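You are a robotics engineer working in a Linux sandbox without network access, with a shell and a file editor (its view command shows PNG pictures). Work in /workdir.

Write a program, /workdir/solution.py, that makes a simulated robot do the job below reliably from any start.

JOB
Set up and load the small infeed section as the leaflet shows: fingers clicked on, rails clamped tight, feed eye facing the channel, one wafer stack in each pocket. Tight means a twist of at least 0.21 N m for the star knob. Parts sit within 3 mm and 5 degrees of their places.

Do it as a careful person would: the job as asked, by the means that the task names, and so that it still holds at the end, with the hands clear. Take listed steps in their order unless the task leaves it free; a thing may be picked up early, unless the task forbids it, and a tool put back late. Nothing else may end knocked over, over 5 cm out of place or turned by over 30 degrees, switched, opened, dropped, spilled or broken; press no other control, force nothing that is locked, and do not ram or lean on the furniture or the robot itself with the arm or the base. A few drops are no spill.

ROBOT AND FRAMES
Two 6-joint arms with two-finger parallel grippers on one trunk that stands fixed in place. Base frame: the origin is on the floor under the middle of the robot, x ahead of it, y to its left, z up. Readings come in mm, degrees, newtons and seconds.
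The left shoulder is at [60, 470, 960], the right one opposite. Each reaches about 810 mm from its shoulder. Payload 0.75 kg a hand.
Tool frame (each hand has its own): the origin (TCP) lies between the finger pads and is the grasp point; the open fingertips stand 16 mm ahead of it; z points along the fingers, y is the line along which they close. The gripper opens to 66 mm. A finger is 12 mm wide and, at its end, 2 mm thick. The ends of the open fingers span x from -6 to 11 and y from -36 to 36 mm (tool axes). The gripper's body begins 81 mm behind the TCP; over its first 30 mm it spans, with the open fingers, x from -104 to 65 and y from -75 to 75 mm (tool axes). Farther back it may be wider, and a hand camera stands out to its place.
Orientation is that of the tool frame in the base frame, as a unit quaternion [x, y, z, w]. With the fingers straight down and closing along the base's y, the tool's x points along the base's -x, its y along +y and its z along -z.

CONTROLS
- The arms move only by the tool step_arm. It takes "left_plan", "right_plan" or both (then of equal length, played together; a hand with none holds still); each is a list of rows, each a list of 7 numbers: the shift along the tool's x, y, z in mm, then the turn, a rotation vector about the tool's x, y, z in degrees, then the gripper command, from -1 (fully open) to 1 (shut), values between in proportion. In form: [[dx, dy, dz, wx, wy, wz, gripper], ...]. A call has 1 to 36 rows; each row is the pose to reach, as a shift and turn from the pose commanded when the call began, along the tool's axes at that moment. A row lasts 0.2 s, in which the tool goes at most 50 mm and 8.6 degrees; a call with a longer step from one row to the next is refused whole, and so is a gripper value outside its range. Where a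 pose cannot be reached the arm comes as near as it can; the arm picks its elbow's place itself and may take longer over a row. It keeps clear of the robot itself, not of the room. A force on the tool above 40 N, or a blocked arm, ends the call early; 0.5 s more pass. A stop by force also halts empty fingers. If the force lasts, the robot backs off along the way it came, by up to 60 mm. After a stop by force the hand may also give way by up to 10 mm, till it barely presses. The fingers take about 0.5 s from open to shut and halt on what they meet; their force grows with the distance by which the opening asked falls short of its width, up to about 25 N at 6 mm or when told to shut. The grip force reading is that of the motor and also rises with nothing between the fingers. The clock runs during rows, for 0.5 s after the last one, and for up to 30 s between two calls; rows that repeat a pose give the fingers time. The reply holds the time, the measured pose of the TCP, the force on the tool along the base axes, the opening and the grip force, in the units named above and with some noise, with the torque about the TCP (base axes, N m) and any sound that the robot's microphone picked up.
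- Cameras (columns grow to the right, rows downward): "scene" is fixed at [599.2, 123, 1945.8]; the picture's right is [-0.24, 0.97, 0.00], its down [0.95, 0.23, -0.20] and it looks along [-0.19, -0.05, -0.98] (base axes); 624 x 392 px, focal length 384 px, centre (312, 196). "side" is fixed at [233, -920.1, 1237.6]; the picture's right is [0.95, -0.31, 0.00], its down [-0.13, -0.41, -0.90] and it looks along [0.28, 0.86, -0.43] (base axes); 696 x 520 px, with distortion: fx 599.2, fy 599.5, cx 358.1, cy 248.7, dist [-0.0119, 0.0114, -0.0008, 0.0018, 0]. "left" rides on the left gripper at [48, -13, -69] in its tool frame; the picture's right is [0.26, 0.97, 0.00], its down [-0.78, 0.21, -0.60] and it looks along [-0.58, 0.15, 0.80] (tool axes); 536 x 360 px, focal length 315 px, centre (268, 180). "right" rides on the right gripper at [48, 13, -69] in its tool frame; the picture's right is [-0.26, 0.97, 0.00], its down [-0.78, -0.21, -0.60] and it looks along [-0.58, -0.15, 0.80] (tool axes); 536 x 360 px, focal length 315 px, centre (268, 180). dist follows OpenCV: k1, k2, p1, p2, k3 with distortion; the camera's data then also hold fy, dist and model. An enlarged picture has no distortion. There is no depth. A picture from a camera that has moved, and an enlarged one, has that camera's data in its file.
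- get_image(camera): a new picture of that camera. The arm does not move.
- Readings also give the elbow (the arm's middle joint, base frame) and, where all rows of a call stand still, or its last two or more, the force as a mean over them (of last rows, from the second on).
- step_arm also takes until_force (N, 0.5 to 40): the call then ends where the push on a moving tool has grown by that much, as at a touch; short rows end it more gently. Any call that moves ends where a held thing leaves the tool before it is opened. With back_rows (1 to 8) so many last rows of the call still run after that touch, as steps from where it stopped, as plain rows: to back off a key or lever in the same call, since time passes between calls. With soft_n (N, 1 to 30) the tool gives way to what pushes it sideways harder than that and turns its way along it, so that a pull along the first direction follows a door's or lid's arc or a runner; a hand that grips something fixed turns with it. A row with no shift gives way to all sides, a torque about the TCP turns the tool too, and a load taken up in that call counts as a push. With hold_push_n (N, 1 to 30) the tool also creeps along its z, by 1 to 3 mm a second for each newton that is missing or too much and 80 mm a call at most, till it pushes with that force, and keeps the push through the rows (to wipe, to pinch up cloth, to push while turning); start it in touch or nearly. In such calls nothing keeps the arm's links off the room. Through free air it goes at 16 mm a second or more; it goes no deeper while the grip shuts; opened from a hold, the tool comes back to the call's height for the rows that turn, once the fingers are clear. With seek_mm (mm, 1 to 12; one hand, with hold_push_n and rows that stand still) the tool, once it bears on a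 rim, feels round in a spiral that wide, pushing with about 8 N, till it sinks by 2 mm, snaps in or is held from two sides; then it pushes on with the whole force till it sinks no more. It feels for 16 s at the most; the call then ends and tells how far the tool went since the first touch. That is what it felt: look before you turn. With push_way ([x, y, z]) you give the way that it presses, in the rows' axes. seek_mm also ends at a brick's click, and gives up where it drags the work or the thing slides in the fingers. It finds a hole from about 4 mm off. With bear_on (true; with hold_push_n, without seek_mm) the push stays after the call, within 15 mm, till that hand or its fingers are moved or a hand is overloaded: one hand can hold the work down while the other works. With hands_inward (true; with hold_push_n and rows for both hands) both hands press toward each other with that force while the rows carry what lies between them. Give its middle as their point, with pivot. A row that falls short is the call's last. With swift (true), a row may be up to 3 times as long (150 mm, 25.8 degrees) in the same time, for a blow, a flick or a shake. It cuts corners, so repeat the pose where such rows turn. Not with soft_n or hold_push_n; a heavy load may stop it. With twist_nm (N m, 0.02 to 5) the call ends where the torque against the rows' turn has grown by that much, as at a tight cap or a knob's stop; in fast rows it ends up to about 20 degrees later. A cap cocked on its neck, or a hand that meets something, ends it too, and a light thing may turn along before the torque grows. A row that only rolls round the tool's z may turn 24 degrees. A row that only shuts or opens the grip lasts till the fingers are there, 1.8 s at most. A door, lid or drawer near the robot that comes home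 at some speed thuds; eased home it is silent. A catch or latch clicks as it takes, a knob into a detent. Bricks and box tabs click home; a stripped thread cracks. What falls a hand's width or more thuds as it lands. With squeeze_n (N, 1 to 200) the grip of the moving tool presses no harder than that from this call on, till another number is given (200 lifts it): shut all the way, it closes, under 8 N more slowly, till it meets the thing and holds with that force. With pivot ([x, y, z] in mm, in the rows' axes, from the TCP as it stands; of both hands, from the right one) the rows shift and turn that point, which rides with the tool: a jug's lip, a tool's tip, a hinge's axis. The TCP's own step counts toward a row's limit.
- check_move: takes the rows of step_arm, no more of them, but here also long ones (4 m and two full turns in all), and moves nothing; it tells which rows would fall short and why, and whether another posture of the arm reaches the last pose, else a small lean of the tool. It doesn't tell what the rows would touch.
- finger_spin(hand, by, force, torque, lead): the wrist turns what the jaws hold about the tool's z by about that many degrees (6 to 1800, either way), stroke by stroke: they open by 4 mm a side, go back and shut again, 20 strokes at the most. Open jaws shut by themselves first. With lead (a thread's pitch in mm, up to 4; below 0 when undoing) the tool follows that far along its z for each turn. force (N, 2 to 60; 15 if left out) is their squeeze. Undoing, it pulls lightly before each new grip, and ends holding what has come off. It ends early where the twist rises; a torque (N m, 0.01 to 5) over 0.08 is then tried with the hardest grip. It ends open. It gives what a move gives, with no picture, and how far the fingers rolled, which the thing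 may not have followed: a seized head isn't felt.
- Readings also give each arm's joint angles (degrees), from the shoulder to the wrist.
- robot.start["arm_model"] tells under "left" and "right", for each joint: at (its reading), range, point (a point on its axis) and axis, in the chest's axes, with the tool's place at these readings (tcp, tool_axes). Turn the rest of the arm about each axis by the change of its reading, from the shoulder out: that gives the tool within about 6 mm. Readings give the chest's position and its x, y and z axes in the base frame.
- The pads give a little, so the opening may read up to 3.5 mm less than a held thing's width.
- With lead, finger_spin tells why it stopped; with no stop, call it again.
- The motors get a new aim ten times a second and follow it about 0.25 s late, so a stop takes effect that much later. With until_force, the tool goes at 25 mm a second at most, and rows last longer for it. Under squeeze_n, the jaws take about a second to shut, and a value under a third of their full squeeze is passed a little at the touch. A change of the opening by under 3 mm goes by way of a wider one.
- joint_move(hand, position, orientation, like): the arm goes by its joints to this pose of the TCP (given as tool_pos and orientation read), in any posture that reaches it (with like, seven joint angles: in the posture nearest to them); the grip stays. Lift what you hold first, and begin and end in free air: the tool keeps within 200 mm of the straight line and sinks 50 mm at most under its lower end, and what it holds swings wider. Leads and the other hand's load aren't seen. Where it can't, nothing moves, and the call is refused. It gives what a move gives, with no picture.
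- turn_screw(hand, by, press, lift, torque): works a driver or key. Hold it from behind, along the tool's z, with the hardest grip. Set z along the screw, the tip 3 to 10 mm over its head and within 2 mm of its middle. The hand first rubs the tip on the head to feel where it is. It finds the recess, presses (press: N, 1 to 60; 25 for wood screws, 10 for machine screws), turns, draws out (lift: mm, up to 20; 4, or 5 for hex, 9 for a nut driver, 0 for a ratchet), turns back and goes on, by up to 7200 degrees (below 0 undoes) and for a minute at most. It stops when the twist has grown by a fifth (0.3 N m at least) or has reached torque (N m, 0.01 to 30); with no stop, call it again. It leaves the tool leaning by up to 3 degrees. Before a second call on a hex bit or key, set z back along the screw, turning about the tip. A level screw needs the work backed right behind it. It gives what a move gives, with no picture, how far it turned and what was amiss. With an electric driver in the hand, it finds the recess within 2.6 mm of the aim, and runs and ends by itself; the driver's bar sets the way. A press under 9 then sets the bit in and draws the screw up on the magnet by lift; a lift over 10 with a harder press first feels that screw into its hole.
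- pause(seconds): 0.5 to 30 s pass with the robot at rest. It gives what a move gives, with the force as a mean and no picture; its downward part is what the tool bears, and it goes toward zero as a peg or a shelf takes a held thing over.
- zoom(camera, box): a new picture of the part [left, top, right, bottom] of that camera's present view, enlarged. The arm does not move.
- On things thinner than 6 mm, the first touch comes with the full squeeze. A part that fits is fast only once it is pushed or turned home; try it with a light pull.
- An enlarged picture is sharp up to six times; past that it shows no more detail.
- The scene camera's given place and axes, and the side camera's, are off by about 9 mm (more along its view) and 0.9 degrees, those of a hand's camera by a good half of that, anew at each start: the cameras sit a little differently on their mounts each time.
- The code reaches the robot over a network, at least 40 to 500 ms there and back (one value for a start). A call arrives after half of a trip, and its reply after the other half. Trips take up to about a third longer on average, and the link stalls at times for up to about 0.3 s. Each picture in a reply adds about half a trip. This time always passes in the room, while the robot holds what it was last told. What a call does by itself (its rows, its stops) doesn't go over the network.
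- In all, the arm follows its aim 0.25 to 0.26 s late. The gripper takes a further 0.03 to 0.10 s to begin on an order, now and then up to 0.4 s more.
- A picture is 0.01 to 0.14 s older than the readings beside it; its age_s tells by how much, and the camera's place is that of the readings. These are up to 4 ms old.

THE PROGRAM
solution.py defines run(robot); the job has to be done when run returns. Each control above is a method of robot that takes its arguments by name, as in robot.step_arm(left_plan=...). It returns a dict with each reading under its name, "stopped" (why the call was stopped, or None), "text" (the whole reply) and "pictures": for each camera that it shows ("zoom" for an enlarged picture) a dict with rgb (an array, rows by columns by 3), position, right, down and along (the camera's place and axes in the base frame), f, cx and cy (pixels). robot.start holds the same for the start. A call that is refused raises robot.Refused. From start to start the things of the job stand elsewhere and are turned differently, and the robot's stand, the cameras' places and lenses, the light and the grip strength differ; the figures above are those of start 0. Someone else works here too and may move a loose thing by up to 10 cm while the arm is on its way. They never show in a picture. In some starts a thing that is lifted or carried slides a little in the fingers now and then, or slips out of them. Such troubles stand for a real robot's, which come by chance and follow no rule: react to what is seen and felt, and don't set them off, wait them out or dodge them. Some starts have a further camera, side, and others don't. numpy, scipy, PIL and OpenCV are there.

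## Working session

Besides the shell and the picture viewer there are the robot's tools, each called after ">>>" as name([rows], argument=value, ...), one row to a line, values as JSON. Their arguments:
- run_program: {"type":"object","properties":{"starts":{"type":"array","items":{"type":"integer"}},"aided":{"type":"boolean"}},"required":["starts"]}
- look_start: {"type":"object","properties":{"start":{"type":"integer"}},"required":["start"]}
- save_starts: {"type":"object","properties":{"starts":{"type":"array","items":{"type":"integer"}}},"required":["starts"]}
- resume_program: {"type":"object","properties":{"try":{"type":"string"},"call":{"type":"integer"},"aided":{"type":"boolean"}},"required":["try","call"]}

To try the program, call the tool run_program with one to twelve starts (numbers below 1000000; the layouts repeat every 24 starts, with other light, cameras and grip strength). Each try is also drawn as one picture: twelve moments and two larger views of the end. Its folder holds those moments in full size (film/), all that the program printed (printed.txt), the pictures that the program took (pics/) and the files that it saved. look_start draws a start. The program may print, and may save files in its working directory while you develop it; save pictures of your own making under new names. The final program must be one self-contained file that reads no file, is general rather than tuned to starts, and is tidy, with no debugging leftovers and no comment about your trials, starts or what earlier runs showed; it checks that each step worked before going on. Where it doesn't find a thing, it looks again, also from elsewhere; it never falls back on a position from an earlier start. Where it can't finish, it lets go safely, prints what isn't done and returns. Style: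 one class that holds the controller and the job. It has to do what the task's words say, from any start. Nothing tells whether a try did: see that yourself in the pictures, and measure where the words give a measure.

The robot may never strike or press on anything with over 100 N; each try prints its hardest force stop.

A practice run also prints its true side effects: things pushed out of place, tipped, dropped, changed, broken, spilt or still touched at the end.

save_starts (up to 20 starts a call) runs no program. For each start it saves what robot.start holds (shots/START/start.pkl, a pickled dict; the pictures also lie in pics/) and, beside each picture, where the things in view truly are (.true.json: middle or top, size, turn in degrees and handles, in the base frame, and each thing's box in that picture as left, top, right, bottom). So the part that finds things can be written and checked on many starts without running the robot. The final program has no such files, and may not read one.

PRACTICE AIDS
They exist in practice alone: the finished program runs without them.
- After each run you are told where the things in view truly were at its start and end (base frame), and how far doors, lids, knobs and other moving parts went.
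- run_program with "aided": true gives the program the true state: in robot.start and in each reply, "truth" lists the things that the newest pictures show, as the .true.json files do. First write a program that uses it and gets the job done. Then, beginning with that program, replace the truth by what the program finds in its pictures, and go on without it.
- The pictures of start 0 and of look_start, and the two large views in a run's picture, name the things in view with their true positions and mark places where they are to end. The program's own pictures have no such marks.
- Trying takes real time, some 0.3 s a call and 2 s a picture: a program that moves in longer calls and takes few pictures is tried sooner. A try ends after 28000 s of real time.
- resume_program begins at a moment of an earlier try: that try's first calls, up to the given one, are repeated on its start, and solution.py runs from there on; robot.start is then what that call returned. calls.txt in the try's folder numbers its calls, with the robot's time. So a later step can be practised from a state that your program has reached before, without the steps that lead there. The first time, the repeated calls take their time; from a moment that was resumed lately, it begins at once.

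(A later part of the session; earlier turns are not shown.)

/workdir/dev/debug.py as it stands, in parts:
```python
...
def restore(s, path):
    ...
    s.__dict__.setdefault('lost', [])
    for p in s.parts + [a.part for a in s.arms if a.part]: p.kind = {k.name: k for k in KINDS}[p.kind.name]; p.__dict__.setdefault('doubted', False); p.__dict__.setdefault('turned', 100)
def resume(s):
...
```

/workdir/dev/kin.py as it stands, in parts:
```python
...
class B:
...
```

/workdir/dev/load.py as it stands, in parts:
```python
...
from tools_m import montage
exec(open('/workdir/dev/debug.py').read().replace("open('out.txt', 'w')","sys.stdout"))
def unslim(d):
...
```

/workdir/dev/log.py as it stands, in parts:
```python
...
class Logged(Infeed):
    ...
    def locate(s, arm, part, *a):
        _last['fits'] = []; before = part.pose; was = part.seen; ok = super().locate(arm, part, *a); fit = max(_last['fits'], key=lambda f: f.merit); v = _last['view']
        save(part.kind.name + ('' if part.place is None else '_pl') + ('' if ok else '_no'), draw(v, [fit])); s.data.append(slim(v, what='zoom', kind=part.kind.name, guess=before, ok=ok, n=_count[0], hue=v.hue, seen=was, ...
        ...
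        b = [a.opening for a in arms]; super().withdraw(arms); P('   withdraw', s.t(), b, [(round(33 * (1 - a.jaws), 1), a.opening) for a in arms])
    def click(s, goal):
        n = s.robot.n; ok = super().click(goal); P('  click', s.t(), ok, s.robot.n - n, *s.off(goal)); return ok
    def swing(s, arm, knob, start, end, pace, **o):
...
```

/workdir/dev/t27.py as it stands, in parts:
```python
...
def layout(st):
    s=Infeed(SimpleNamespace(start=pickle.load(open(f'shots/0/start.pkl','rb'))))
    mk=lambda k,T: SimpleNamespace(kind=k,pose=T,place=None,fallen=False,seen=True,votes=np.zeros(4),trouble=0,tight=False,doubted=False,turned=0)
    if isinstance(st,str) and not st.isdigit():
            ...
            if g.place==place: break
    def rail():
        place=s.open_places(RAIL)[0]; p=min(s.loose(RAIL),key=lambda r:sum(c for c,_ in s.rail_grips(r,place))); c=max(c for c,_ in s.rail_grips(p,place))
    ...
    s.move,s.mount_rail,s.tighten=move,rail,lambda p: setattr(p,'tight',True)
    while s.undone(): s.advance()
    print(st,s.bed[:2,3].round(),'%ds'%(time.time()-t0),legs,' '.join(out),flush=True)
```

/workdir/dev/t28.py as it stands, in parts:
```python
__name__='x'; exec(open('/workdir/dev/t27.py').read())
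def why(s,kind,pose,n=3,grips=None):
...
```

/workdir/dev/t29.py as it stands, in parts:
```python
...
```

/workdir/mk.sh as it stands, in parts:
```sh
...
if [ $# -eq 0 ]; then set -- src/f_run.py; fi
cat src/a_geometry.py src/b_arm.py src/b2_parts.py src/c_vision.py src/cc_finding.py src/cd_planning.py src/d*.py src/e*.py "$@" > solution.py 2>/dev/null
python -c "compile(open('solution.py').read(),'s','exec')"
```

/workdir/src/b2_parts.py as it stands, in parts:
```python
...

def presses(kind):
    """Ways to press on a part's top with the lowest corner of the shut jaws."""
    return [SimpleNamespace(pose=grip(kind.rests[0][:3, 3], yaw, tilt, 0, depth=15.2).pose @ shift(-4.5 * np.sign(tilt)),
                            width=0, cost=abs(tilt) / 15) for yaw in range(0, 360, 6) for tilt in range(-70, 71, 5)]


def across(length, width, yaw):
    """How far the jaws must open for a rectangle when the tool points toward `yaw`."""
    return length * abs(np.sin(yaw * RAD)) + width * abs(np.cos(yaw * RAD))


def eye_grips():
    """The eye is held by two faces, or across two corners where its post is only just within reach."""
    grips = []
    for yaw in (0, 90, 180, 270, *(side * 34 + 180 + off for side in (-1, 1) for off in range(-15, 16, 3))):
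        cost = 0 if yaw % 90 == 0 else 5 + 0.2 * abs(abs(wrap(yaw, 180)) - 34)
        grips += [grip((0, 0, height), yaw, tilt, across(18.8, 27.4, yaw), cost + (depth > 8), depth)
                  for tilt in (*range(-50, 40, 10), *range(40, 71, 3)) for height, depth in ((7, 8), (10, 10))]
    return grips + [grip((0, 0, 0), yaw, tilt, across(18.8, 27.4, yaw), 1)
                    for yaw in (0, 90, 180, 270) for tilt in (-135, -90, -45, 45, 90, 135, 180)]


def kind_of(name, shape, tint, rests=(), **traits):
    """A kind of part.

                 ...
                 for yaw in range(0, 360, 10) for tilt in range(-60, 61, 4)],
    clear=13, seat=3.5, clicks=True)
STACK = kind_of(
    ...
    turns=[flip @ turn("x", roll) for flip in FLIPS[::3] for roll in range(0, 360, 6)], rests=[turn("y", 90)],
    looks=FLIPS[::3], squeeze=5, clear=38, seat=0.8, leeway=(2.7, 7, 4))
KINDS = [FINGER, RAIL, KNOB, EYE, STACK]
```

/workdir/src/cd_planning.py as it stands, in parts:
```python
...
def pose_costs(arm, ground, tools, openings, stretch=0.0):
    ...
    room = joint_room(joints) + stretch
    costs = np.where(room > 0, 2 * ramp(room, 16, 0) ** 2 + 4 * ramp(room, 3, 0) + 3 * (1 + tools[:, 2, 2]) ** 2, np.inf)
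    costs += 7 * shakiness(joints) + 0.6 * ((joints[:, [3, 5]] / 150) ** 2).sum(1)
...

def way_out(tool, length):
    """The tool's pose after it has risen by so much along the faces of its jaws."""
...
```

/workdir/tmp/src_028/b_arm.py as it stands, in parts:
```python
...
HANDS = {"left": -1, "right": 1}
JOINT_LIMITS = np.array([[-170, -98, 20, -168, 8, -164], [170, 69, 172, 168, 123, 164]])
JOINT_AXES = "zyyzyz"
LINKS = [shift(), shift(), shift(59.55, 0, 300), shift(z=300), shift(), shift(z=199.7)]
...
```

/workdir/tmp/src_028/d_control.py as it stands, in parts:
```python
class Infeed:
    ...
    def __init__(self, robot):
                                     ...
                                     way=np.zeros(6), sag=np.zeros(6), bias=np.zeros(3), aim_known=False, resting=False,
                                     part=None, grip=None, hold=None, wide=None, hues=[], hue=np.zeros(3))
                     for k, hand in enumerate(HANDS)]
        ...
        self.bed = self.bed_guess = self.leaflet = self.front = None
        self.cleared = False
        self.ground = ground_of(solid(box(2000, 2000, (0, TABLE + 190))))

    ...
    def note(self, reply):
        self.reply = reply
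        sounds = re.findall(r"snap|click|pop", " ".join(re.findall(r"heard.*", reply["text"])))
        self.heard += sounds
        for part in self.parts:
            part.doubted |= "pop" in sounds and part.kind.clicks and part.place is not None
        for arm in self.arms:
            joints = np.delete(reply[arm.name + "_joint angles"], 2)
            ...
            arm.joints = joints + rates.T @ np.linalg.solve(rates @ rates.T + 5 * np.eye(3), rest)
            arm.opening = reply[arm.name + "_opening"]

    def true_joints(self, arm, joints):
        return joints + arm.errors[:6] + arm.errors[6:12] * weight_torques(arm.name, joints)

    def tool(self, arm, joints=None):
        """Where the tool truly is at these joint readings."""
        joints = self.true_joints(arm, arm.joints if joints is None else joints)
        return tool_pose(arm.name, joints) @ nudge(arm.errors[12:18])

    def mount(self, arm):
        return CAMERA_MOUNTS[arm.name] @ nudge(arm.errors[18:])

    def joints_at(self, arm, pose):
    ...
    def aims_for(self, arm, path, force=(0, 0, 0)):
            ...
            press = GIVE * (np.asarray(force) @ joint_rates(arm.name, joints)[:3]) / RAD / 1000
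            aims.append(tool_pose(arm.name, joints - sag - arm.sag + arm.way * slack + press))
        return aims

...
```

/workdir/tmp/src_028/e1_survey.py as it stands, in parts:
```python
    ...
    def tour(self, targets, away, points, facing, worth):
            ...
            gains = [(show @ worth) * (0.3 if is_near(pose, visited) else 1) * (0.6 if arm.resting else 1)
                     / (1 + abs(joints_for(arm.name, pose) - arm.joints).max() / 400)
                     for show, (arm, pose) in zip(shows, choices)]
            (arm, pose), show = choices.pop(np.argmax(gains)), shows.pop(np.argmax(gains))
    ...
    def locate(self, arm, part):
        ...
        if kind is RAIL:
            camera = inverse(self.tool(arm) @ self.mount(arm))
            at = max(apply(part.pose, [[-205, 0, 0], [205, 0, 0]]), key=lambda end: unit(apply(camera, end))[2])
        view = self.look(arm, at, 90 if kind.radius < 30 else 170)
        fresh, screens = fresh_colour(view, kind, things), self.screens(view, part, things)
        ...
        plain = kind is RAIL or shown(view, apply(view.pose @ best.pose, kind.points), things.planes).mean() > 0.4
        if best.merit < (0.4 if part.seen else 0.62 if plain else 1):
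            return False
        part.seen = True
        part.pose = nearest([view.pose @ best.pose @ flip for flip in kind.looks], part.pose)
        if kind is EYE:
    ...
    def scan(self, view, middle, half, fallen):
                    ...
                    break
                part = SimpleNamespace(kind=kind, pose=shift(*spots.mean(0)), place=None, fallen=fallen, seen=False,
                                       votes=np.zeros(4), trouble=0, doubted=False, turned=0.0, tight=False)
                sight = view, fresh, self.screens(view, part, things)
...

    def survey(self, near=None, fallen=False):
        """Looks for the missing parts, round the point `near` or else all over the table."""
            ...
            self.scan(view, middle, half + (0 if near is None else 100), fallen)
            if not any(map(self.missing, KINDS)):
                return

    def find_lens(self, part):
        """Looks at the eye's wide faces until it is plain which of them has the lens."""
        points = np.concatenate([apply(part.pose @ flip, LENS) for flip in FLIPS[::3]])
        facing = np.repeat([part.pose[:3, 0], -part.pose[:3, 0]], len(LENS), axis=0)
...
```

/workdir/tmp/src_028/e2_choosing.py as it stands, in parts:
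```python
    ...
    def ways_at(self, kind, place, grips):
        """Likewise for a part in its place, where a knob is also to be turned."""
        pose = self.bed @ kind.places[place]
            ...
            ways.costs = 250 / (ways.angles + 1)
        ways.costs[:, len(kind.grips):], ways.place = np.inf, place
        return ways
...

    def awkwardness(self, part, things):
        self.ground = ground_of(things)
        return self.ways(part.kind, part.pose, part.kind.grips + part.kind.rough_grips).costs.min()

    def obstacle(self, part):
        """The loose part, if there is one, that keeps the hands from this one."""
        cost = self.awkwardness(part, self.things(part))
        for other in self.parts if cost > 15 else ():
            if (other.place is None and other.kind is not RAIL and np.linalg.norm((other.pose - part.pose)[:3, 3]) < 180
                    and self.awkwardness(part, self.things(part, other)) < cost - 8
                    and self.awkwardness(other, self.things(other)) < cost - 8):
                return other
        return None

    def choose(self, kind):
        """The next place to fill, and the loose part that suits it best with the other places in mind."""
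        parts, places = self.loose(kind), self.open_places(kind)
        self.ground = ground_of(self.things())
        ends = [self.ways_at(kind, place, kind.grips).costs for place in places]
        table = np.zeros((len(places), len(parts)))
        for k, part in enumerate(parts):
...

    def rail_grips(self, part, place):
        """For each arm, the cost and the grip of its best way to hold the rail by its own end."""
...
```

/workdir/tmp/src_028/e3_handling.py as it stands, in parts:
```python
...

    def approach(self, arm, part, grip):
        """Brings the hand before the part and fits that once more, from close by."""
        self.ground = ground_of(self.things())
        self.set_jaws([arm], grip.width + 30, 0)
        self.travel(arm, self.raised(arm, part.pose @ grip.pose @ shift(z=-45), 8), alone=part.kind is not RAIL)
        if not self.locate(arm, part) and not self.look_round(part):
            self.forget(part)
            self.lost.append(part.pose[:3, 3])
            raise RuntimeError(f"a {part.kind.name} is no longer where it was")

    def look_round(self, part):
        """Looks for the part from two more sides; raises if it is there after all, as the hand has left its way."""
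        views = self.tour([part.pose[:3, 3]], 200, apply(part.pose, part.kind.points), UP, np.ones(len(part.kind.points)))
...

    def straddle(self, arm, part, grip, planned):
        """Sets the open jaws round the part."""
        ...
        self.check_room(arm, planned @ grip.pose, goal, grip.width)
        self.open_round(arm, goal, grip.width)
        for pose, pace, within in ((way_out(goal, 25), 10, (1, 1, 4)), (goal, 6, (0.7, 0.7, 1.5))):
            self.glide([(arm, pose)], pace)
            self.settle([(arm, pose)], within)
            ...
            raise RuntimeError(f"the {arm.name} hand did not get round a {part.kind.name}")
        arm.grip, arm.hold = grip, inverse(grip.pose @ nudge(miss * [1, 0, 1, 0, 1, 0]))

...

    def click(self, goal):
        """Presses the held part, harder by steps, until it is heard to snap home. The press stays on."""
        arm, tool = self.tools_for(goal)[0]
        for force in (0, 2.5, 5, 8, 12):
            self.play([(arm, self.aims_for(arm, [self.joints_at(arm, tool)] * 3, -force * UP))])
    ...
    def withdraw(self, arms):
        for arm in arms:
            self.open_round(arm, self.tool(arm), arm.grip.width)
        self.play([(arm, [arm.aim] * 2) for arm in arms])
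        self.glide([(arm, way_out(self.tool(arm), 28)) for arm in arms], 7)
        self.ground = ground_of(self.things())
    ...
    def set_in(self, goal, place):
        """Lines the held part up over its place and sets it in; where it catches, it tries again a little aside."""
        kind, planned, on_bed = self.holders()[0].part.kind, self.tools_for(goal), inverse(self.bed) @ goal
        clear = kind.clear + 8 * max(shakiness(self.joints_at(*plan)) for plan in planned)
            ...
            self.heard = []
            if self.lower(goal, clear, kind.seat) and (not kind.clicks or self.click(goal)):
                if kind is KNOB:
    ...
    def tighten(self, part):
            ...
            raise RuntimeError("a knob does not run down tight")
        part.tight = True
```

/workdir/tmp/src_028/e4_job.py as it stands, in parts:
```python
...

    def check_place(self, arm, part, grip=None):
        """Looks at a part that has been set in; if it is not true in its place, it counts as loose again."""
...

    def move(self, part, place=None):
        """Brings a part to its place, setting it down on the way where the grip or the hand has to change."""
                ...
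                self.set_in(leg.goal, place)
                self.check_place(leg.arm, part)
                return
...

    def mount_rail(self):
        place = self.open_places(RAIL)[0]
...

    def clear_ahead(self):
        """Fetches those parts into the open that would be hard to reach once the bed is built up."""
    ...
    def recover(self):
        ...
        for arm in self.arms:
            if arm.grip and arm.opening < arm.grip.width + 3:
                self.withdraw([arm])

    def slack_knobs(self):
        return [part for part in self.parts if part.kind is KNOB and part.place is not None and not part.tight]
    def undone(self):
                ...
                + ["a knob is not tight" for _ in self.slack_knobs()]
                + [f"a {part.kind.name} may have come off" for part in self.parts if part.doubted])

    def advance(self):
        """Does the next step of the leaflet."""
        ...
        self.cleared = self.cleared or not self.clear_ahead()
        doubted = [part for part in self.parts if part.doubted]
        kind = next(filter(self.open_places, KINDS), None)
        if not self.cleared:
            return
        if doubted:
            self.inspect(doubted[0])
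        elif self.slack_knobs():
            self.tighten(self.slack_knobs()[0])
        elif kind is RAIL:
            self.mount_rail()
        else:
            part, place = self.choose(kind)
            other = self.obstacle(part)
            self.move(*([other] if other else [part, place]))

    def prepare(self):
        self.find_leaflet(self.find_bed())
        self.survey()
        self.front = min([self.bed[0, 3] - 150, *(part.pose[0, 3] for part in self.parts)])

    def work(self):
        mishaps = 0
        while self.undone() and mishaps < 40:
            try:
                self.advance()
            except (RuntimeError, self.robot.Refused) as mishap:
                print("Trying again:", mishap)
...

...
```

```bash
cd /workdir && grep -n 'class Infeed' src/*.py; python - <<'E'
exec(open('dev/ed.py').read())
# --- sounds
sub('d_control.py','part=None, grip=None, hold=None, wide=None,','low=False, part=None, grip=None, hold=None, wide=None,')
sub('d_control.py','        self.cleared = False\n','        self.cleared, self.pops, self.dice = False, 0, np.random.default_rng(0)\n')
sub('d_control.py','''        sounds = re.findall(r"snap|click|pop", " ".join(re.findall(r"heard.*", reply["text"])))
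        self.heard += sounds
        for part in self.parts:
            part.doubted |= "pop" in sounds and part.kind.clicks and part.place is not None
''','')
sub('d_control.py','''            arm.opening = reply[arm.name + "_opening"]
''','''            arm.opening = reply[arm.name + "_opening"]
        for sound in re.findall(r"snap|click|pop", " ".join(re.findall(r"heard.*", reply["text"]))):
            self.hear(sound)

    def hear(self, sound):
        """A pop means that a clicked part has come loose; the nearer to a hand one is, the more it is in doubt."""
        self.heard.append(sound)
        if sound == "pop":
            self.pops = 1 + self.pops * any(part.doubt for part in self.parts)
            for part in self.parts:
                if part.kind.clicks and part.place is not None:
                    part.doubt = max(1 / np.linalg.norm((self.tool(arm) - part.pose)[:3, 3]) for arm in self.arms)
''')
# --- survey
sub('e1_survey.py','''                     / (1 + abs(joints_for(arm.name, pose) - arm.joints).max() / 400)
''','''                     / (1 + abs(joints_for(arm.name, pose) - arm.joints).max() / 400) * self.dice.uniform(0.9, 1)
''')
sub('e1_survey.py','''            camera = inverse(self.tool(arm) @ self.mount(arm))
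            at = max(apply(part.pose, [[-205, 0, 0], [205, 0, 0]]), key=lambda end: unit(apply(camera, end))[2])
''','''            marks = apply(part.pose, np.outer([-225, -195, -156, 156, 195, 225], [1, 0, 0]))
            seen = apply(inverse(self.tool(arm) @ self.mount(arm)), marks)
            at = marks[np.argmax(unit(seen)[:, 2] ** 3 / np.linalg.norm(seen, axis=1))]
''')
sub('e1_survey.py','''        if best.merit < (0.4 if part.seen else 0.62 if plain else 1):
            return False
        part.seen = True
''','''        if best.merit < (0.4 if part.merit else 0.62 if plain else 1):
            return False
        part.merit = best.merit
''')
sub('e1_survey.py','''fallen=fallen, seen=False,
                                       votes=np.zeros(4), trouble=0, doubted=False, turned=0.0, tight=False)''','''fallen=fallen, merit=0.0,
                                       sure=False, votes=np.zeros(4), trouble=0, doubt=0.0, turned=0.0, tight=False)''')
sub('e1_survey.py','''    def survey(self, near=None, fallen=False):''','''    def views_round(self, part):
        points = apply(part.pose, part.kind.points)
        return itertools.islice(self.tour([part.pose[:3, 3]], 200, points, UP, np.ones(len(points))), 2)

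    def confirm(self):
        """Takes another look at each part that was not plain to see, and keeps it only if it is at the same spot."""
        for part in self.parts:
            if not part.sure and part.merit < 0.82 and part.kind is not RAIL:
                spot = part.pose[:3, 3]
                if not any(self.locate(view.arm, part) and part.merit > 0.6 and np.linalg.norm(part.pose[:3, 3] - spot) < 5
                           for view in self.views_round(part)) or clashes(part, self.things(part)):
                    self.forget(part)
            part.sure = True

    def survey(self, near=None, fallen=False):''')
sub('e1_survey.py','''            if not any(map(self.missing, KINDS)):
                return
''','''            if not any(map(self.missing, KINDS)):
                self.confirm()
            if not any(map(self.missing, KINDS)):
                return
        self.confirm()
''')
# --- choosing
cut('e2_choosing.py','    def awkwardness(self, part, things):','    def choose','''    def awkwardness(self, part, things):
        self.ground = ground_of(things)
        if part.kind is RAIL:
            return max(cost for cost, _ in self.rail_grips([part.pose]))
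        return self.ways(part.kind, part.pose, part.kind.grips + part.kind.rough_grips).costs.min()

    def obstacle(self, part):
        """The loose part, if there is one, that keeps the hands from this one."""
        cost = self.awkwardness(part, self.things(part))
        for other in self.parts if cost > 15 else ():
            if (other.place is None and other.kind is not RAIL
                    and np.linalg.norm((other.pose - part.pose)[:3, 3]) < 150 + part.kind.radius
                    and self.awkwardness(part, self.things(part, other)) < cost - 8
                    and self.awkwardness(other, self.things(other)) < cost - 8):
                return other
        return None

''')
sub('e2_choosing.py','''        parts, places = self.loose(kind), self.open_places(kind)
        self.ground''','''        parts, places = self.loose(kind), self.open_places(kind)
        if kind is RAIL:
            return min(parts, key=lambda rail: self.awkwardness(rail, self.things(rail)) + 5 * rail.trouble), places[0]
        self.ground''')
cut('e2_choosing.py','    def rail_grips(self, part, place):',None,'''    def rail_grips(self, poses):
        """For each arm, the cost and the grip of its best way to hold a rail by its own end in all these poses."""
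        poses = [nearest([pose @ flip for flip in FLIPS], RAIL.places[0]) for pose in poses]
        choices = []
        for arm, flip in zip(self.arms, FLIPS[::3]):
            grips = [SimpleNamespace(pose=flip @ g.pose, width=g.width, cost=g.cost) for g in RAIL.grips]
            costs = sum(holds(arm, self.ground, RAIL, pose, grips)[0] for pose in poses)
            costs += 0.3 * holds(arm, self.ground, RAIL, lifted(poses[0], RAIL_LANE), grips)[0]
            choices.append((costs.min(), grips[costs.argmin()]))
        return choices

''')
# --- handling
cut('e3_handling.py','        if not self.locate(arm, part) and not self.look_round(part):','    def straddle','''        if self.locate(arm, part):
            return
        if part.kind is not RAIL and any(self.locate(view.arm, part) for view in self.views_round(part)):
            raise RuntimeError(f"the {part.kind.name} was hard to see")
        self.forget(part)
        self.lost.append(part.pose[:3, 3])
        raise RuntimeError(f"the {part.kind.name} is no longer where it was")

''')
sub('e3_handling.py','''        self.open_round(arm, goal, grip.width)
        for pose''','''        self.open_round(arm, goal, grip.width)
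        arm.grip, arm.low = grip, True
        for pose''')
sub('e3_handling.py','arm.grip, arm.hold = grip, inverse(grip.pose @ nudge(miss * [1, 0, 1, 0, 1, 0]))','arm.hold = inverse(grip.pose @ nudge(miss * [1, 0, 1, 0, 1, 0]))')
cut('e3_handling.py','    def click(self, goal):','        for force in','''    def click(self, arm, tool):
        """Presses down at this pose, harder by steps, until a part is heard to snap home. The press stays on."""
''')
sub('e3_handling.py','self.click(goal))','self.click(*self.tools_for(goal)[0]))')
sub('e3_handling.py','''            self.open_round(arm, self.tool(arm), arm.grip.width)
''','''            self.open_round(arm, self.tool(arm), arm.grip.width)
            arm.low = False
''')
import re
for f in ('e2_choosing.py','e3_handling.py','e4_job.py'):
    s=open('src/'+f).read(); s=re.sub(r'\ba (\{(?:part\.|arm\.part\.)?(?:kind\.)?name\})',r'the \1',s); open('src/'+f,'w').write(s)
# --- job
cut('e4_job.py','    def check_place(self','    def move(self','''    def check_place(self, arm, part, grip):
        """Looks at a part that has been set in; if it is not true in its place, it counts as loose again."""
        self.hover(arm, part, grip)
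        seen = False
        for viewer in itertools.chain([arm], (view.arm for view in self.views_round(part))):
            if self.locate(viewer, part):
                seen = True
                if is_true(part, self.bed):
                    return
        part.place, part.doubt = None, 0.0
        if not seen:
            self.lose(part)
        raise RuntimeError(f"the {part.kind.name} is not true in its place")

    def press_home(self, part):
        """Presses on a part that may have come unclipped, with the tips of the shut jaws."""
        self.ground = ground_of(self.things(part))
        grips = presses(part.kind)
        ways = self.ways(part.kind, self.bed @ part.kind.places[part.place], grips)
        hand, k = np.unravel_index(ways.costs.argmin(), ways.costs.shape)
        arm, tool = self.arms[hand], ways.tools[hand, k]
        self.check_place(arm, part, grips[k])
        self.set_jaws([arm], 0.5)
        self.travel(arm, shift(z=18) @ tool)
        self.settle([(arm, shift(z=12) @ tool)], (0.8, 0.8, 3))
        self.heard, part.doubt = [], 0.0
        self.glide([(arm, shift(z=3) @ tool)], 4)
        snapped = self.click(arm, tool)
        self.pops -= snapped
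        for other in self.parts if self.pops <= 0 else ():
            other.doubt = 0.0
        self.glide([(arm, shift(z=25) @ tool)], 7)

''')
sub('e3_handling.py','''    def approach(self, arm, part, grip):
        """Brings the hand before the part and fits that once more, from close by."""
        self.ground''','''    def hover(self, arm, part, grip):
        self.ground''')
cut('e3_handling.py','        if self.locate(arm, part):\n            return\n','    def straddle','''
    def approach(self, arm, part, grip):
        """Brings the hand before the part and fits that once more, from close by."""
        self.hover(arm, part, grip)
        if self.locate(arm, part):
            return
        if part.kind is not RAIL and any(self.locate(view.arm, part) for view in self.views_round(part)):
            raise RuntimeError(f"the {part.kind.name} was hard to see")
        self.lose(part)
        raise RuntimeError(f"the {part.kind.name} is no longer where it was")

''')
sub('e1_survey.py','''    def views_round(self, part):
        points = apply(part.pose, part.kind.points)
        return itertools.islice(self.tour([part.pose[:3, 3]], 200, points, UP, np.ones(len(points))), 2)
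''','''    def lose(self, part):
        self.forget(part)
        self.lost.append(part.pose[:3, 3])

    def views_round(self, part):
        points = apply(part.pose, part.kind.points)
        targets = apply(part.pose, [[-156, 0, 0], [156, 0, 0]] if part.kind is RAIL else [[0, 0, 0]])
        return itertools.islice(self.tour(targets, 200, points, UP, np.ones(len(points))), 2)
''')
sub('e4_job.py','self.check_place(leg.arm, part)','self.check_place(leg.arm, part, leg.grip)')
cut('e4_job.py','    def mount_rail(self):','    def clear_ahead','''    def mount_rail(self, part, place):
        goal = self.bed @ RAIL.places[place]
        part.pose = nearest([part.pose @ flip for flip in FLIPS], goal)
        self.ground = ground_of(self.things(part))
        costs, grips = zip(*self.rail_grips([part.pose, goal]))
        if max(costs) > HOPELESS:
            raise RuntimeError("there is no way to bring the rail to its place")
        for arm in self.arms:
            self.rest(arm)
        self.take(part, list(zip(self.arms, grips)))
        self.set_in(goal, place)
        for arm in self.arms:
            self.check_place(arm, part, arm.grip)

''')
sub('e4_job.py','''            if arm.grip and arm.opening < arm.grip.width + 3:
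''','''            if arm.low:
''')
sub('e4_job.py','if part.doubted])','if part.doubt])')
cut('e4_job.py','        doubted = [part for part in self.parts if part.doubted]','    def prepare','''        if not self.cleared:
            return
        if any(part.doubt for part in self.parts):
            self.press_home(max(self.parts, key=lambda part: part.doubt))
        elif self.slack_knobs():
            self.tighten(self.slack_knobs()[0])
        else:
            part, place = self.choose(next(filter(self.open_places, KINDS)))
            other = self.obstacle(part)
            if other:
                self.move(other)
            elif part.kind is RAIL:
                self.mount_rail(part, place)
            else:
                self.move(part, place)

''')
cut('e4_job.py','    def work(self):','    def finish','''    def work(self):
        """Goes on step by step; after three mishaps in a row it looks for all loose parts afresh."""
        mishaps = in_a_row = 0
        while self.undone() and mishaps < 40 and in_a_row < 12:
            try:
                self.advance()
                in_a_row = 0
            except (RuntimeError, self.robot.Refused) as mishap:
                print("Trying again:", mishap)
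                mishaps, in_a_row = mishaps + 1, in_a_row + 1
                if in_a_row % 3 == 0:
                    self.parts, self.lost = [part for part in self.parts if part.place is not None], []

''')
sub('dev/log.py','was = part.seen','was = part.merit')
sub('dev/log.py','''    def click(s, goal):
        n = s.robot.n; ok = super().click(goal); P('  click', s.t(), ok, s.robot.n - n, *s.off(goal)); return ok''','''    def click(s, arm, tool):
        n = s.robot.n; ok = super().click(arm, tool); P('  click', s.t(), ok, s.robot.n - n, (s.tool(arm) - tool)[:3, 3].round(1), s.reply[arm.name + '_force'], 'pops', s.pops); return ok''')
sub('dev/debug.py',"p.__dict__.setdefault('doubted', False); p.__dict__.setdefault('turned', 100)","[p.__dict__.setdefault(*kv) for kv in dict(doubt=0., merit=1., sure=True).items()]\n    for a in s.arms: a.__dict__.setdefault('low', False)")
sub('dev/t27.py','seen=True','merit=1,sure=True'); sub('dev/t27.py','doubted=False','doubt=0')
cut('dev/t27.py','    def rail():','        if c>11','''    def rail(p,place):
        s.ground=ground_of(s.things(p)); c=max(c for c,_ in s.rail_grips([p.pose,s.bed@RAIL.places[place]]))
''')
E
./mk.sh && (python dev/t27.py 028_start0 5 > tmp/a.txt 2>&1 & python dev/t27.py 14 > tmp/b.txt 2>&1; wait; cat tmp/a.txt tmp/b.txt); grep CHECKP runs/028_start0/out.txt | awk '{print $(NF-1)}' | uniq | tr '\n' ' '; python - <<'E'
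import pickle
s=pickle.load(open('/workdir/shots/0/start.pkl','rb'))
m=s['arm_model']['right']; print([j['range'] for j in (m['joints'] if 'joints' in m else m.values()) if isinstance(j,dict)])
E
```

```text
src/d_control.py:1:class Infeed:
028_start0 [606.  33.] 48s [26] rail:28 FAIL:eye[425. 407.]0
5 [605.  30.] 49s [25] rail:25 FAIL:eye[538. 478.]0
14 [555.  80.] 56s [25] 
86 109 167 188 230 250 286 318 []
```

```bash
cd /workdir && cat > dev/t34.py <<'E'
exec(open('/workdir/dev/t32.py').read().split("\nif __name__")[0])
m=pickle.load(open('/workdir/shots/0/start.pkl','rb'))['arm_model']['right']; print(str(m)[:900])
s=from_cp(last_cp('028_start0')); part,place=s.choose(RAIL); s.ground=ground_of(s.things(part)); goal=s.bed@RAIL.places[0]
part.pose=nearest([part.pose@f for f in FLIPS],goal)
for arm,flip in zip(s.arms,FLIPS[::3]):
    grips=[SimpleNamespace(pose=flip@g.pose,width=g.width,cost=g.cost) for g in RAIL.grips]
    a,b=(holds(arm,s.ground,RAIL,T,grips)[0] for T in (part.pose,goal))
    for k in np.argsort(a+b)[:5]:
        g=grips[k]; print(arm.name,gname(g),'askew %.0f'%(np.arcsin(g.pose[2,1])/RAD),a[k].round(1),b[k].round(1),s.joints_at(arm,goal@g.pose).round(),lack(s.ground,apply(goal@g.pose,hand_points(arm.name,g.width+6))))
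E
python dev/t34.py
```

```text
{'at': [61.17, 22.3, 0.0, 58.58, 0.11, 99.89, 61.03], 'range': [[-175.0, 175.0], [-104.0, 70.0], [0.0, 0.0], [2.0, 178.0], [-175.0, 175.0], [-105.0, 126.0], [-175.0, 175.0]], 'point': [[60.0, -470.0, -48.1], [60.0, -470.0, 0.0], [60.0, -470.0, 0.0], [141.4, -322.0, 255.0], [236.7, -149.0, 286.7], [284.3, -62.5, 302.6], [283.4, -63.6, 197.8]], 'axis': [[0.0, 0.0, 1.0], [-0.8761, 0.4822, 0.0], [0.0, 0.0, 0.0], [-0.8761, 0.4822, 0.0], [0.4761, 0.865, 0.1586], [-0.8762, 0.4819, 0.0019], [-0.0081, -0.0107, -0.9999]], 'slides': [False, False, False, False, False, False, False], 'tcp': [282.7, -64.7, 102.8], 'tool_axes': [[-1.0, -0.0019, 0.0073], [-0.002, 0.9999, -0.0107], [-0.0073, -0.0107, -0.9999]]}
left x242 tilt 40 head 180 askew 0 1.3 8.6 [  6.  67.  35.  43.  76. -96.] [-3.64 -2.24 -1.54  7.21 21.63 46.87]
left x242 tilt 35 head 180 askew 0 1.2 8.8 [  7.  67.  33.  38.  76. -92.] [-3.62 -2.22 -1.52  7.29 21.26 46.89]
left x242 tilt 45 head 180 askew 0 1.5 9.4 [  4.  68.  36.  48.  76. -99.] [-3.73 -2.33 -1.63  7.27 18.77 46.78]
left x242 tilt 30 head 180 askew 0 1.0 10.2 [  8.  67.  30.  32.  78. -89.] [-3.66 -2.11 -1.41  7.52 20.93 46.85]
left x242 tilt 30 head -0 askew 0 0.7 10.6 [ 8. 68. 30. 32. 78. 91.] [-4.01 -2.61 -1.91  8.59 21.63 46.5 ]
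right x-225 tilt 35 head -0 askew -5 7.3 18.7 [ 15.  67.  33.  35.  68. -80.] [-1.45 -0.05 21.04 22.44 31.12 48.31]
right x-225 tilt 31 head 180 askew 5 5.7 21.3 [ 16.  68.  29.  29.  71. 104.] [-1.72 -0.32 20.88 22.28 30.94 48.04]
right x-225 tilt 31 head -0 askew -5 6.2 22.9 [ 17.  69.  27.  29.  71. -75.] [-1.37  0.03 19.8  21.2  30.5  48.39]
right x-242 tilt 26 head -0 askew -5 7.7 24.6 [ 16.  68.  27.  24.  73. -74.] [-0.29  1.14  9.13 10.54 25.   48.4 ]
right x-225 tilt 31 head 180 askew 8 8.3 25.3 [ 17.  63.  39.  30.  63. 102.] [-0.55 21.9  22.6  27.97 32.4  49.22]
```

```bash
cd /workdir && python - <<'E'
exec(open('dev/ed.py').read())
sub('b_arm.py','JOINT_AXES = ','LOWEST_LEAN = 69.9  # the shoulder takes no command beyond this, though it sags a little farther\nJOINT_AXES = ')
sub('d_control.py','''            aims.append(tool_pose(arm.name, joints - sag - arm.sag + arm.way * slack + press))
''','''            command = joints - sag - arm.sag + arm.way * slack + press
            command[1] = min(command[1], LOWEST_LEAN)
            aims.append(tool_pose(arm.name, command))
''')
E
cat > dev/x4.py <<'E'

def run(robot):
    s = Logged(Timed(robot)); resume(s)
    try:
        arm = s.arms[1]
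        s.ground = ground_of(s.things())
        s.travel(arm, s.tool(arm, np.array([-3, 62, 40, 0, 12, 0.])))
        for q2, q3, q5 in ((66, 38, 10), (68, 38, 8), (69, 38, 8), (70, 38, 8), (70.5, 38, 8), (71, 38, 8), (71, 38, 5), (68, 38, 8), (71.5, 38, 8), (64, 38, 8), (71.5, 38, 8)):
            q = np.array([-3, q2, q3, 0, q5, 0.]); s.follow((arm, list(np.linspace(arm.joints, q, 3)[1:]))); P(q, arm.joints, s.reply['right_joint angles'], dead_band('right', q)[0][1].round(2))
        s.travel(arm, s.tool(arm, np.array([-3, 40, 60, 0, 50, 0.])))
        for part, sq in zip(sorted(s.loose(STACK), key=lambda p: p.pose[0, 3]), (6.5, 9, 14, 200)):
            STACK.squeeze = sq; s.ground = ground_of(s.things(part)); g = STACK.grips[0]; w = s.ways(STACK, part.pose, [g]); part.pose = w.tools[1, 0] @ inverse(g.pose)
            s.take(part, [(arm, g)]); P('SQ', sq, part.pose[:3, 3]); s.glide(s.tools_for(part.pose, 15), 6); s.glide(s.tools_for(part.pose, 0), 4); s.release(part.pose)
        checkpoint(s, 'x')
        s.advance()
        checkpoint(s, 'x')
        p = [p for p in s.parts if p.kind is FINGER and p.place == 1][0]
        if not any(p.doubt for p in s.parts): s.pops = 1; p.doubt = 1
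        s.advance()
    except Exception: P(traceback.format_exc())
    s.dump()
E
./mk.sh dev/debug.py dev/log.py dev/x4.py; tail -3 runs/028_start0/calls.txt | cut -c1-100
```

```text
317 731.1 s step_arm
318 731.3 s zoom
319 754.3 s step_arm
```

>>> resume_program(try="028_start0", call=318, aided=true)

```text
start 0: the program ran to its end; ended at 857 s after 61 calls; force stops 0; side effects: small stack broken; small stack broken; small stack is still touched; picture: runs/029_start0/film.png
truly, at the start (base frame, mm): short guide rail middle [377.0, -34.0, 749.0], turned -94.0 degrees; short guide rail middle [459.0, 10.0, 749.0], turned -90.0 degrees; small wafer stack middle [578.0, -315.0, 764.0], turned -43.0 degrees; small wafer stack middle [478.0, -369.0, 764.0], turned 111.0 degrees; small wafer stack middle [448.0, -478.0, 764.0], turned -47.0 degrees; small wafer stack middle [405.0, -347.0, 764.0], turned -89.0 degrees; small wafer stack middle [774.0, -312.0, 764.0], turned -152.0 degrees; small wafer stack middle [673.0, -373.0, 764.0], turned -14.0 degrees; pusher finger middle [655.0, 353.0, 764.0], turned -80.0 degrees; pusher finger middle [517.0, 495.0, 764.0], turned 12.0 degrees; pusher finger middle [747.0, 413.0, 764.0], turned 25.0 degrees; pusher finger middle [694.0, 295.0, 764.0], turned 61.0 degrees; pusher finger middle [378.0, 474.0, 764.0], turned -145.0 degrees; pusher finger middle [387.0, 337.0, 764.0], turned 129.0 degrees; pusher finger middle [520.0, 16.0, 764.0], turned 68.0 degrees; star knob middle [373.0, 389.0, 753.0], turned 138.0 degrees
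truly, at the end (base frame, mm): short guide rail middle [377.0, -34.0, 749.0], turned -94.0 degrees; short guide rail middle [459.0, 10.0, 749.0], turned -90.0 degrees; small wafer stack middle [578.0, -315.0, 764.0], turned -42.0 degrees; small wafer stack middle [479.0, -369.0, 764.0], turned 111.0 degrees; small wafer stack middle [449.0, -478.0, 764.0], turned -47.0 degrees; small wafer stack middle [406.0, -347.0, 764.0], turned -89.0 degrees; small wafer stack middle [774.0, -312.0, 764.0], turned -152.0 degrees; small wafer stack middle [673.0, -373.0, 764.0], turned -14.0 degrees; pusher finger middle [605.0, 108.0, 795.0], turned -90.0 degrees; pusher finger middle [605.0, 30.0, 795.0], turned -90.0 degrees; pusher finger middle [605.0, 186.0, 795.0], turned -90.0 degrees; pusher finger middle [605.0, 264.0, 795.0], turned 89.0 degrees; pusher finger middle [605.0, -126.0, 795.0], turned -90.0 degrees; pusher finger middle [605.0, -48.0, 795.0], turned -90.0 degrees; pusher finger middle [605.0, -204.0, 795.0], turned -90.0 degrees; star knob middle [373.0, 389.0, 753.0], turned 138.0 degrees
```

```bash
cd /workdir && sed 's/array//g' runs/029_start0/out.txt | cut -c1-190 | grep -v '^    \|locate'
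```

```text
RESUMED /workdir/runs/028_start0/cp_318.pkl
[-3. 66. 38.  0. 10.  0.] [-3.15 65.83 38.53  1.7   9.28 -1.9 ] [-3.1, 65.7, 0.0, 38.7, 1.7, 9.4, -1.9] 1.96
[-3. 68. 38.  0.  8.  0.] [-3.12 67.66 38.15  1.2   7.91 -1.3 ] [-3.1, 67.6, 0.0, 38.3, 1.2, 8.0, -1.3] 1.97
[-3. 69. 38.  0.  8.  0.] [-2.96 68.57 38.61 -0.7   7.64  0.9 ] [-2.9, 68.5, 0.0, 38.7, -0.7, 7.7, 0.9] 1.97
[-3. 70. 38.  0.  8.  0.] [-2.99 69.95 38.08  0.2   7.93 -0.4 ] [-3.0, 69.9, 0.0, 38.2, 0.2, 8.0, -0.4] 1.97
[-3.  70.5 38.   0.   8.   0. ] [-3.01 70.16 38.05 -1.    7.91  1.  ] [-3.0, 70.1, 0.0, 38.2, -1.0, 8.0, 1.0] 1.97
[-3. 71. 38.  0.  8.  0.] [-3.   70.24 38.28 -2.2   7.53  2.2 ] [-3.0, 70.2, 0.0, 38.4, -2.2, 7.6, 2.2] 1.97
[-3. 71. 38.  0.  5.  0.] [-3.01 70.28 38.31  0.6   4.85 -1.1 ] [-3.0, 70.2, 0.0, 38.4, 0.6, 4.9, -1.1] 1.97
[-3. 68. 38.  0.  8.  0.] [-2.92 67.9  38.58 -2.1   7.23  1.9 ] [-2.9, 67.8, 0.0, 38.7, -2.1, 7.3, 1.9] 1.97
[-3.  71.5 38.   0.   8.   0. ] [-2.92 70.37 38.34 -1.4   7.5   1.5 ] [-2.9, 70.3, 0.0, 38.5, -1.4, 7.6, 1.5] 1.97
[-3. 64. 38.  0.  8.  0.] [-3.14 62.27 40.51  2.1   6.49 -2.3 ] [-3.1, 62.2, 0.0, 40.7, 2.1, 6.6, -2.3] 1.96
[-3.  71.5 38.   0.   8.   0. ] [-3.   69.11 40.15 -1.5   7.01  1.4 ] [-3.0, 69.0, 0.0, 40.3, -1.5, 7.1, 1.4] 1.97
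  take [338 779] [(50.6, 4.4, ([-0.2, -0.4, -1.9,  0.1,  0. ,  0.1]))]
SQ 6.5 [ 409.55 -344.74  764.  ]
   withdraw [342 787] [50.6] [(66.0, 65.6)]
  take [350 803] [(50.2, 7.2, ([-0.4,  0.4,  0.3, -0.1, -0.1,  0.2]))]
SQ 9 [ 452.69 -475.54  763.92]
   withdraw [354 811] [50.0] [(66.0, 66.0)]
  take [362 826] [(47.5, 11.8, ([-0.1, -0.4, -0.8,  0.1, -0.1,  0.1]))]
SQ 14 [ 480.74 -366.53  764.18]
   withdraw [366 834] [46.4] [(66.0, 66.0)]
  take [379 857] [(35.8, 21.0, ([ 0.2, -0.3,  0.1,  0.1,  0. , -0.2]))]
Traceback (most recent call last):
  File "solution.py", line 2057, in run
  File "solution.py", line 2013, in take
  File "solution.py", line 1597, in take
RuntimeError: a grip on the stack failed

({'step_arm': (57, 74), 'zoom': (4, 2)}, 81, 6) [379 857]
```

```bash
cd /workdir; for s in 2 10 12; do grep 'ROUTE.*eye' runs/028_start$s/out.txt | cut -c1-170; done; python - <<'E'
exec(open('dev/ed.py').read())
sub('b2_parts.py','squeeze=5,','squeeze=6.5,')
sub('b_arm.py','[[-170, -98, 20, -168, 8, -164], [170, 69, 172, 168, 123, 164]]','[[-170, -98, 20, -168, 4, -164], [170, 69.9, 172, 168, 123, 164]]')
sub('b_arm.py','LOWEST_LEAN = 69.9  # the shoulder takes no command beyond this, though it sags a little farther\n','')
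sub('d_control.py','LOWEST_LEAN','JOINT_LIMITS[1, 1]')
sub('cd_planning.py','2 * ramp(room, 16, 0) ** 2 + 4 * ramp(room, 3, 0)','2 * ramp(room, 17, 0) ** 2 + 5 * ramp(room, 4, 0)')
cut('b2_parts.py','def eye_grips():','def kind_of','''def eye_grips():
    """The eye is held by two faces, or across two corners where its post is only just within reach."""
    faces = [(yaw, tilt, height, depth, cost) for yaw in (0, 90, 180, 270) for height, depth, cost, tilts in (
        (7, 8, 0, range(-50, 71, 5)), (10, 10, 1, range(-50, 71, 5)), (0, 8, 1, (-135, -90, -45, 45, 90, 135, 180)))
        for tilt in tilts]
    corners = [(180 + side * yaw, tilt, height, depth, cost + 0.2 * abs(yaw - 34)) for side in (-1, 1)
               for yaw in (22, 28, 33, 35, 37, 39) for tilt in (40, 45, *np.arange(49, 71, 1.5))
               for height, depth, cost in ((7, 8, 5), (10, 10, 7), (12, 11.5, 11), (13, 13, 19))]
    return [grip((0, 0, height), yaw, tilt, across(18.8, 27.4, yaw), cost, depth)
            for yaw, tilt, height, depth, cost in faces + corners]


''')
sub('cd_planning.py','def way_out(','''def leaned(eye, hand, angle):
    """The eye's pose when it leans toward that hand's shoulder, about the mouth of its socket."""
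    pivot = shift(*apply(eye, [0, 0, -14])) @ turn("z", heading(shoulder(hand) - eye[:3, 3]))
    return pivot @ turn("y", angle) @ inverse(pivot) @ eye


def way_out(''')
sub('e2_choosing.py','''"""Likewise for a part in its place, where a knob is also to be turned."""''','''"""Likewise for a part in its place. There a knob is to be turned, and a far eye may go on leaning."""''')
sub('e2_choosing.py','''        ways.costs[:, len(kind.grips):], ways.place''','''        for (k, arm), angle in itertools.product(enumerate(self.arms), range(15) if kind is EYE else ()):
            costs, tools = holds(arm, self.ground, kind, shift(z=kind.seat) @ leaned(pose, arm.name, angle), grips)
            better = costs + 3 + 0.6 * angle < ways.costs[k]
            ways.costs[k, better] = costs[better] + 3 + 0.6 * angle
            ways.tools[k, better] = shift(z=-kind.seat) @ tools[better]
        ways.costs[:, len(kind.grips):], ways.place''')
E
cat > dev/t35.py <<'E'
exec(open('/workdir/dev/t32.py').read().split("\nif __name__")[0])
s=from_cp(last_cp('028_start0')); bed0=s.bed
for dx,dy in ((-10,-5),(-5,-3),(0,0),(2,2),(4,3),(6,4),(8,4),(0,9)):
    s.bed=shift(dx,dy)@bed0
    s.ground=ground_of(joined(placed(BED,s.bed),*(placed(k.shape,s.bed@p) for k in (FINGER,RAIL,KNOB) for p in k.places)))
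    t=time.time(); w=s.ways_at(EYE,0,EYE.grips); h,k=np.unravel_index(w.costs.argmin(),w.costs.shape); g=EYE.grips[k]; T=w.tools[h,k]; arm=s.arms[h]; G=T@inverse(g.pose)
    print('D %.1f'%np.linalg.norm((apply(s.bed,POST)-shoulder(arm.name))[:2]),arm.name,w.costs.min().round(1),g.cost,gname(g),'lean %.0f'%angle_between(G[:3,2],UP),s.joints_at(arm,shift(z=3.5)@T).round(1),lack(s.ground,apply(T,hand_points(arm.name,g.width+6))).round(),'%.1fs'%(time.time()-t))
E
python dev/t35.py
```

```text
 ROUTE [847 2138] eye [678. 457. 756.] left tilt 20 head -33 w 27.4 [0. 0. 7.] -> None [314. -12. 756.] tilt 20 head -45 [0.35 0.25]
 ROUTE [866 2198] eye [314. -12. 756.] right tilt 55 head 135 w 27.4 [0. 0. 7.] -> 0 [640. -62. 819.] tilt 55 head -0 [1.27 2.62]
 ROUTE [1005 2067] eye [710. 254. 755.] left tilt 44 head -48 w 23.3 [-0.  2. 13.] -> None [390.  80. 755.] tilt 44 head 40 [4.07 2.21]
 ROUTE [1024 2121] eye [390.  80. 755.] left tilt 46 head -94 w 33.2 [0. 0. 7.] -> 0 [636.  41. 818.] tilt 46 head -34 [3.89 3.56]
 ROUTE [1516 2974] eye [576. 293. 756.] left tilt 20 head 3 w 18.8 [0. 0. 7.] -> None [317. -90. 755.] tilt 20 head -75 [0.26 0.39]
 ROUTE [1534 3026] eye [317. -90. 755.] right tilt 30 head 15 w 27.4 [0. 0. 7.] -> 0 [ 634. -159.  818.] tilt 30 head 180 [0.61 1.04]
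D 774.3 right 14.5 12.0 x2 tilt 61 head -141 lean 0 [ 34.9  68.1  36.3  14.   16.  -11.8] [-6. -5. -4. -1.  1. 15.] 0.2s
D 779.5 right 19.2 11.6 x3 tilt 64 head -143 lean 0 [35.4 69.1 36.1  7.3 11.7 -4.1] [-2.  2.  2.  4.  8. 21.] 0.2s
D 785.3 right 26.6 19.2 x4 tilt 61 head -145 lean 4 [35.9 69.8 35.2 -5.8 11.   9.9] [ 0.  2.  2.  4.  9. 21.] 0.1s
D 788.1 right 30.3 19.2 x3 tilt 54 head -145 lean 11 [35.9 69.8 35.  -5.  11.8  9.2] [-22.   1.   2.   3.   5.  21.] 0.1s
D 790.3 right 34.2 19.6 x3 tilt 52 head -143 lean 14 [35.3 69.7 36.1  8.7  9.2 -5.8] [ 0.  1.  2.  6.  8. 24.] 0.0s
D 793.8 left inf 0 x0 tilt 50 head -0 lean 0 [  44.2   74.9   18.7  -39.4   53.5 -123.4] [-11. -10.  -9.  -8.  -6.   9.] 0.0s
D 795.4 left inf 0 x0 tilt 50 head -0 lean 0 [  44.1   74.9   18.7  -39.4   53.4 -123.6] [-11. -10.  -9.  -8.  -6.   9.] 0.0s
D 786.0 left 25.4 11.2 x2 tilt 56 head 145 lean 8 [36.5 69.9 35.2 -8.7  9.7  8.5] [ 1.  3.  3.  5. 10. 22.] 0.1s
```

```bash
cd /workdir && python - <<'E'
exec(open('dev/ed.py').read())
cut('b2_parts.py','def presses(kind):','def across','''def presses(kind):
    """Ways to press on a part's top with the lowest corner of the shut jaws, if need be short of its middle."""
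    top = kind.rests[0][2, 3]
    return [SimpleNamespace(
        pose=turn("z", yaw) @ grip((-short, 0, top), 0, tilt, 0, depth=15.2).pose @ shift(-4.5 * np.sign(tilt)),
        width=0, cost=abs(tilt) / 15 + 3 * short)
        for yaw in range(0, 360, 6) for tilt in range(-69, 70, 3) for short in (0, 3, 6, 9) if short < top / 1.7 - 9 * (top > 20)]


''')
sub('b2_parts.py',' for short in (0, 3, 6, 9) if short < top / 1.7 - 9 * (top > 20)]',' for short in ((0, 3, 6, 9) if kind is EYE else (0,))]')
sub('b2_parts.py','clear=13, seat=3.5, clicks=True)','clear=13, seat=3.5, clicks=True, leeway=(5, 5, 7))')
sub('e1_survey.py','tight=False','fast=False')
sub('dev/t27.py','tight=False','fast=False'); sub('dev/t27.py',"'tight'","'fast'"); sub('dev/t27.py','    while s.undone(): s.advance()','    s.press_home=s.tighten\n    while s.undone(): s.advance()')
sub('dev/debug.py','sure=True)','sure=True, fast=p.place is not None and (p.kind is not KNOB or p.__dict__.get("tight")))')
sub('e3_handling.py','part.tight = True','part.fast = True')
cut('e3_handling.py','        kind, planned, on_bed = ','        raise RuntimeError(f"the {kind.name} does not go','''        part, on_bed = self.holders()[0].part, inverse(self.bed) @ goal
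        kind, planned = part.kind, self.tools_for(goal, part.kind.seat)
        clear = kind.clear + 8 * max(shakiness(self.joints_at(*plan)) for plan in planned)
        self.carry(goal, clear + 4)
        for aside in ((0, 0), (0, 0), (1.1, 0), (-1.1, 0), (0, 1.1), (0, -1.1)):
            for arm in self.holders():
                self.sight_held(arm)
                self.sight_bed(self.look(arm))
            goal = self.bed @ shift(*aside) @ on_bed
            for (arm, before), (_, tool) in zip(planned, self.tools_for(goal, kind.seat)):
                self.check_room(arm, before, tool, arm.grip.width)
            self.settle(self.tools_for(goal, clear), (1, 1.6, 2.5) if kind is RAIL else (0.5, 0.5, 2))
            self.heard = []
            if self.lower(goal, clear, kind.seat):
                part.fast = self.click(*self.tools_for(goal)[0]) if kind.clicks else kind is not KNOB
                if kind is KNOB:
                    goal = self.start_thread(shift(z=kind.seat) @ goal)
                elif kind is STACK:
                    self.settle(self.tools_for(goal, kind.seat), (2, 1.1, 3.5))
                if part.fast or self.height_over(goal) < 5:
                    self.release(goal, place)
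                    return
            self.glide(self.tools_for(goal, clear + 4), 6)
''')
sub('e3_handling.py','if part.fast or self.height_over(goal) < 5:','if part.fast or not kind.clicks or self.height_over(goal) < 5:')
cut('e4_job.py','    def press_home(self','    def move(self','''    def press_home(self, part):
        """Presses on a part that has not clicked, or may have come unclipped, with the tips of the shut jaws."""
        self.ground = ground_of(self.things(part))
        grips = presses(part.kind)
        ways = self.ways(part.kind, self.bed @ part.kind.places[part.place], grips)
        hand, k = np.unravel_index(ways.costs.argmin(), ways.costs.shape)
        arm, home = self.arms[hand], ways.tools[hand, k]
        self.check_place(arm, part, grips[k])
        top = home if part.fast else nearest(part.pose @ np.array(part.kind.turns) @ grips[k].pose, home)
        top = pose_of(top[:3, 3], home)
        self.set_jaws([arm], 0.5)
        self.travel(arm, shift(z=16) @ top)
        self.settle([(arm, shift(z=10) @ top)], (0.8, 0.8, 3))
        self.heard, part.doubt = [], 0.0
        self.glide([(arm, top)], 4)
        snapped = self.click(arm, home)
        self.pops -= snapped and part.fast
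        for other in self.parts if self.pops <= 0 else ():
            other.doubt = 0.0
        part.fast |= snapped
        self.glide([(arm, shift(z=25) @ home)], 7)
        if not part.fast:
            part.place = None
            raise RuntimeError(f"the {part.kind.name} does not click")

''')
cut('e4_job.py','    def slack_knobs(self):','    def advance','''    def slack(self):
        """The parts that are in their places but not known to be fast."""
        return [part for part in self.parts if part.place is not None and (part.doubt or not part.fast)]

    def undone(self):
        return ([f"{len(self.open_places(kind))} x {kind.name} not in place" for kind in KINDS if self.open_places(kind)]
                + [f"1 x {part.kind.name} not fast" for part in self.slack()])

''')
cut('e4_job.py','        if any(part.doubt for part in self.parts):\n            self.press_home','        else:\n            part, place','''        if self.slack():
            part = max(self.slack(), key=lambda part: part.doubt)
            (self.tighten if part.kind is KNOB else self.press_home)(part)
''')
E
cat > dev/x4.py <<'E'

class X(Logged):
    def open_places(s, kind): return [] if kind in (KNOB, STACK) else super().open_places(kind)
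    def advance(s):
        s.count = getattr(s, 'count', 0) + 1
        if s.count > 8: raise Exception('enough')
        super().advance()
def run(robot):
    s = X(Timed(robot)); resume(s)
    try: s.work()
    except Exception: P(traceback.format_exc())
    s.dump()
E
sed -i 's/kind in (KNOB, STACK)/kind.name in ("knob", "stack")/' dev/x4.py; ./mk.sh dev/debug.py dev/log.py dev/x4.py
```

```text
(no output)
```

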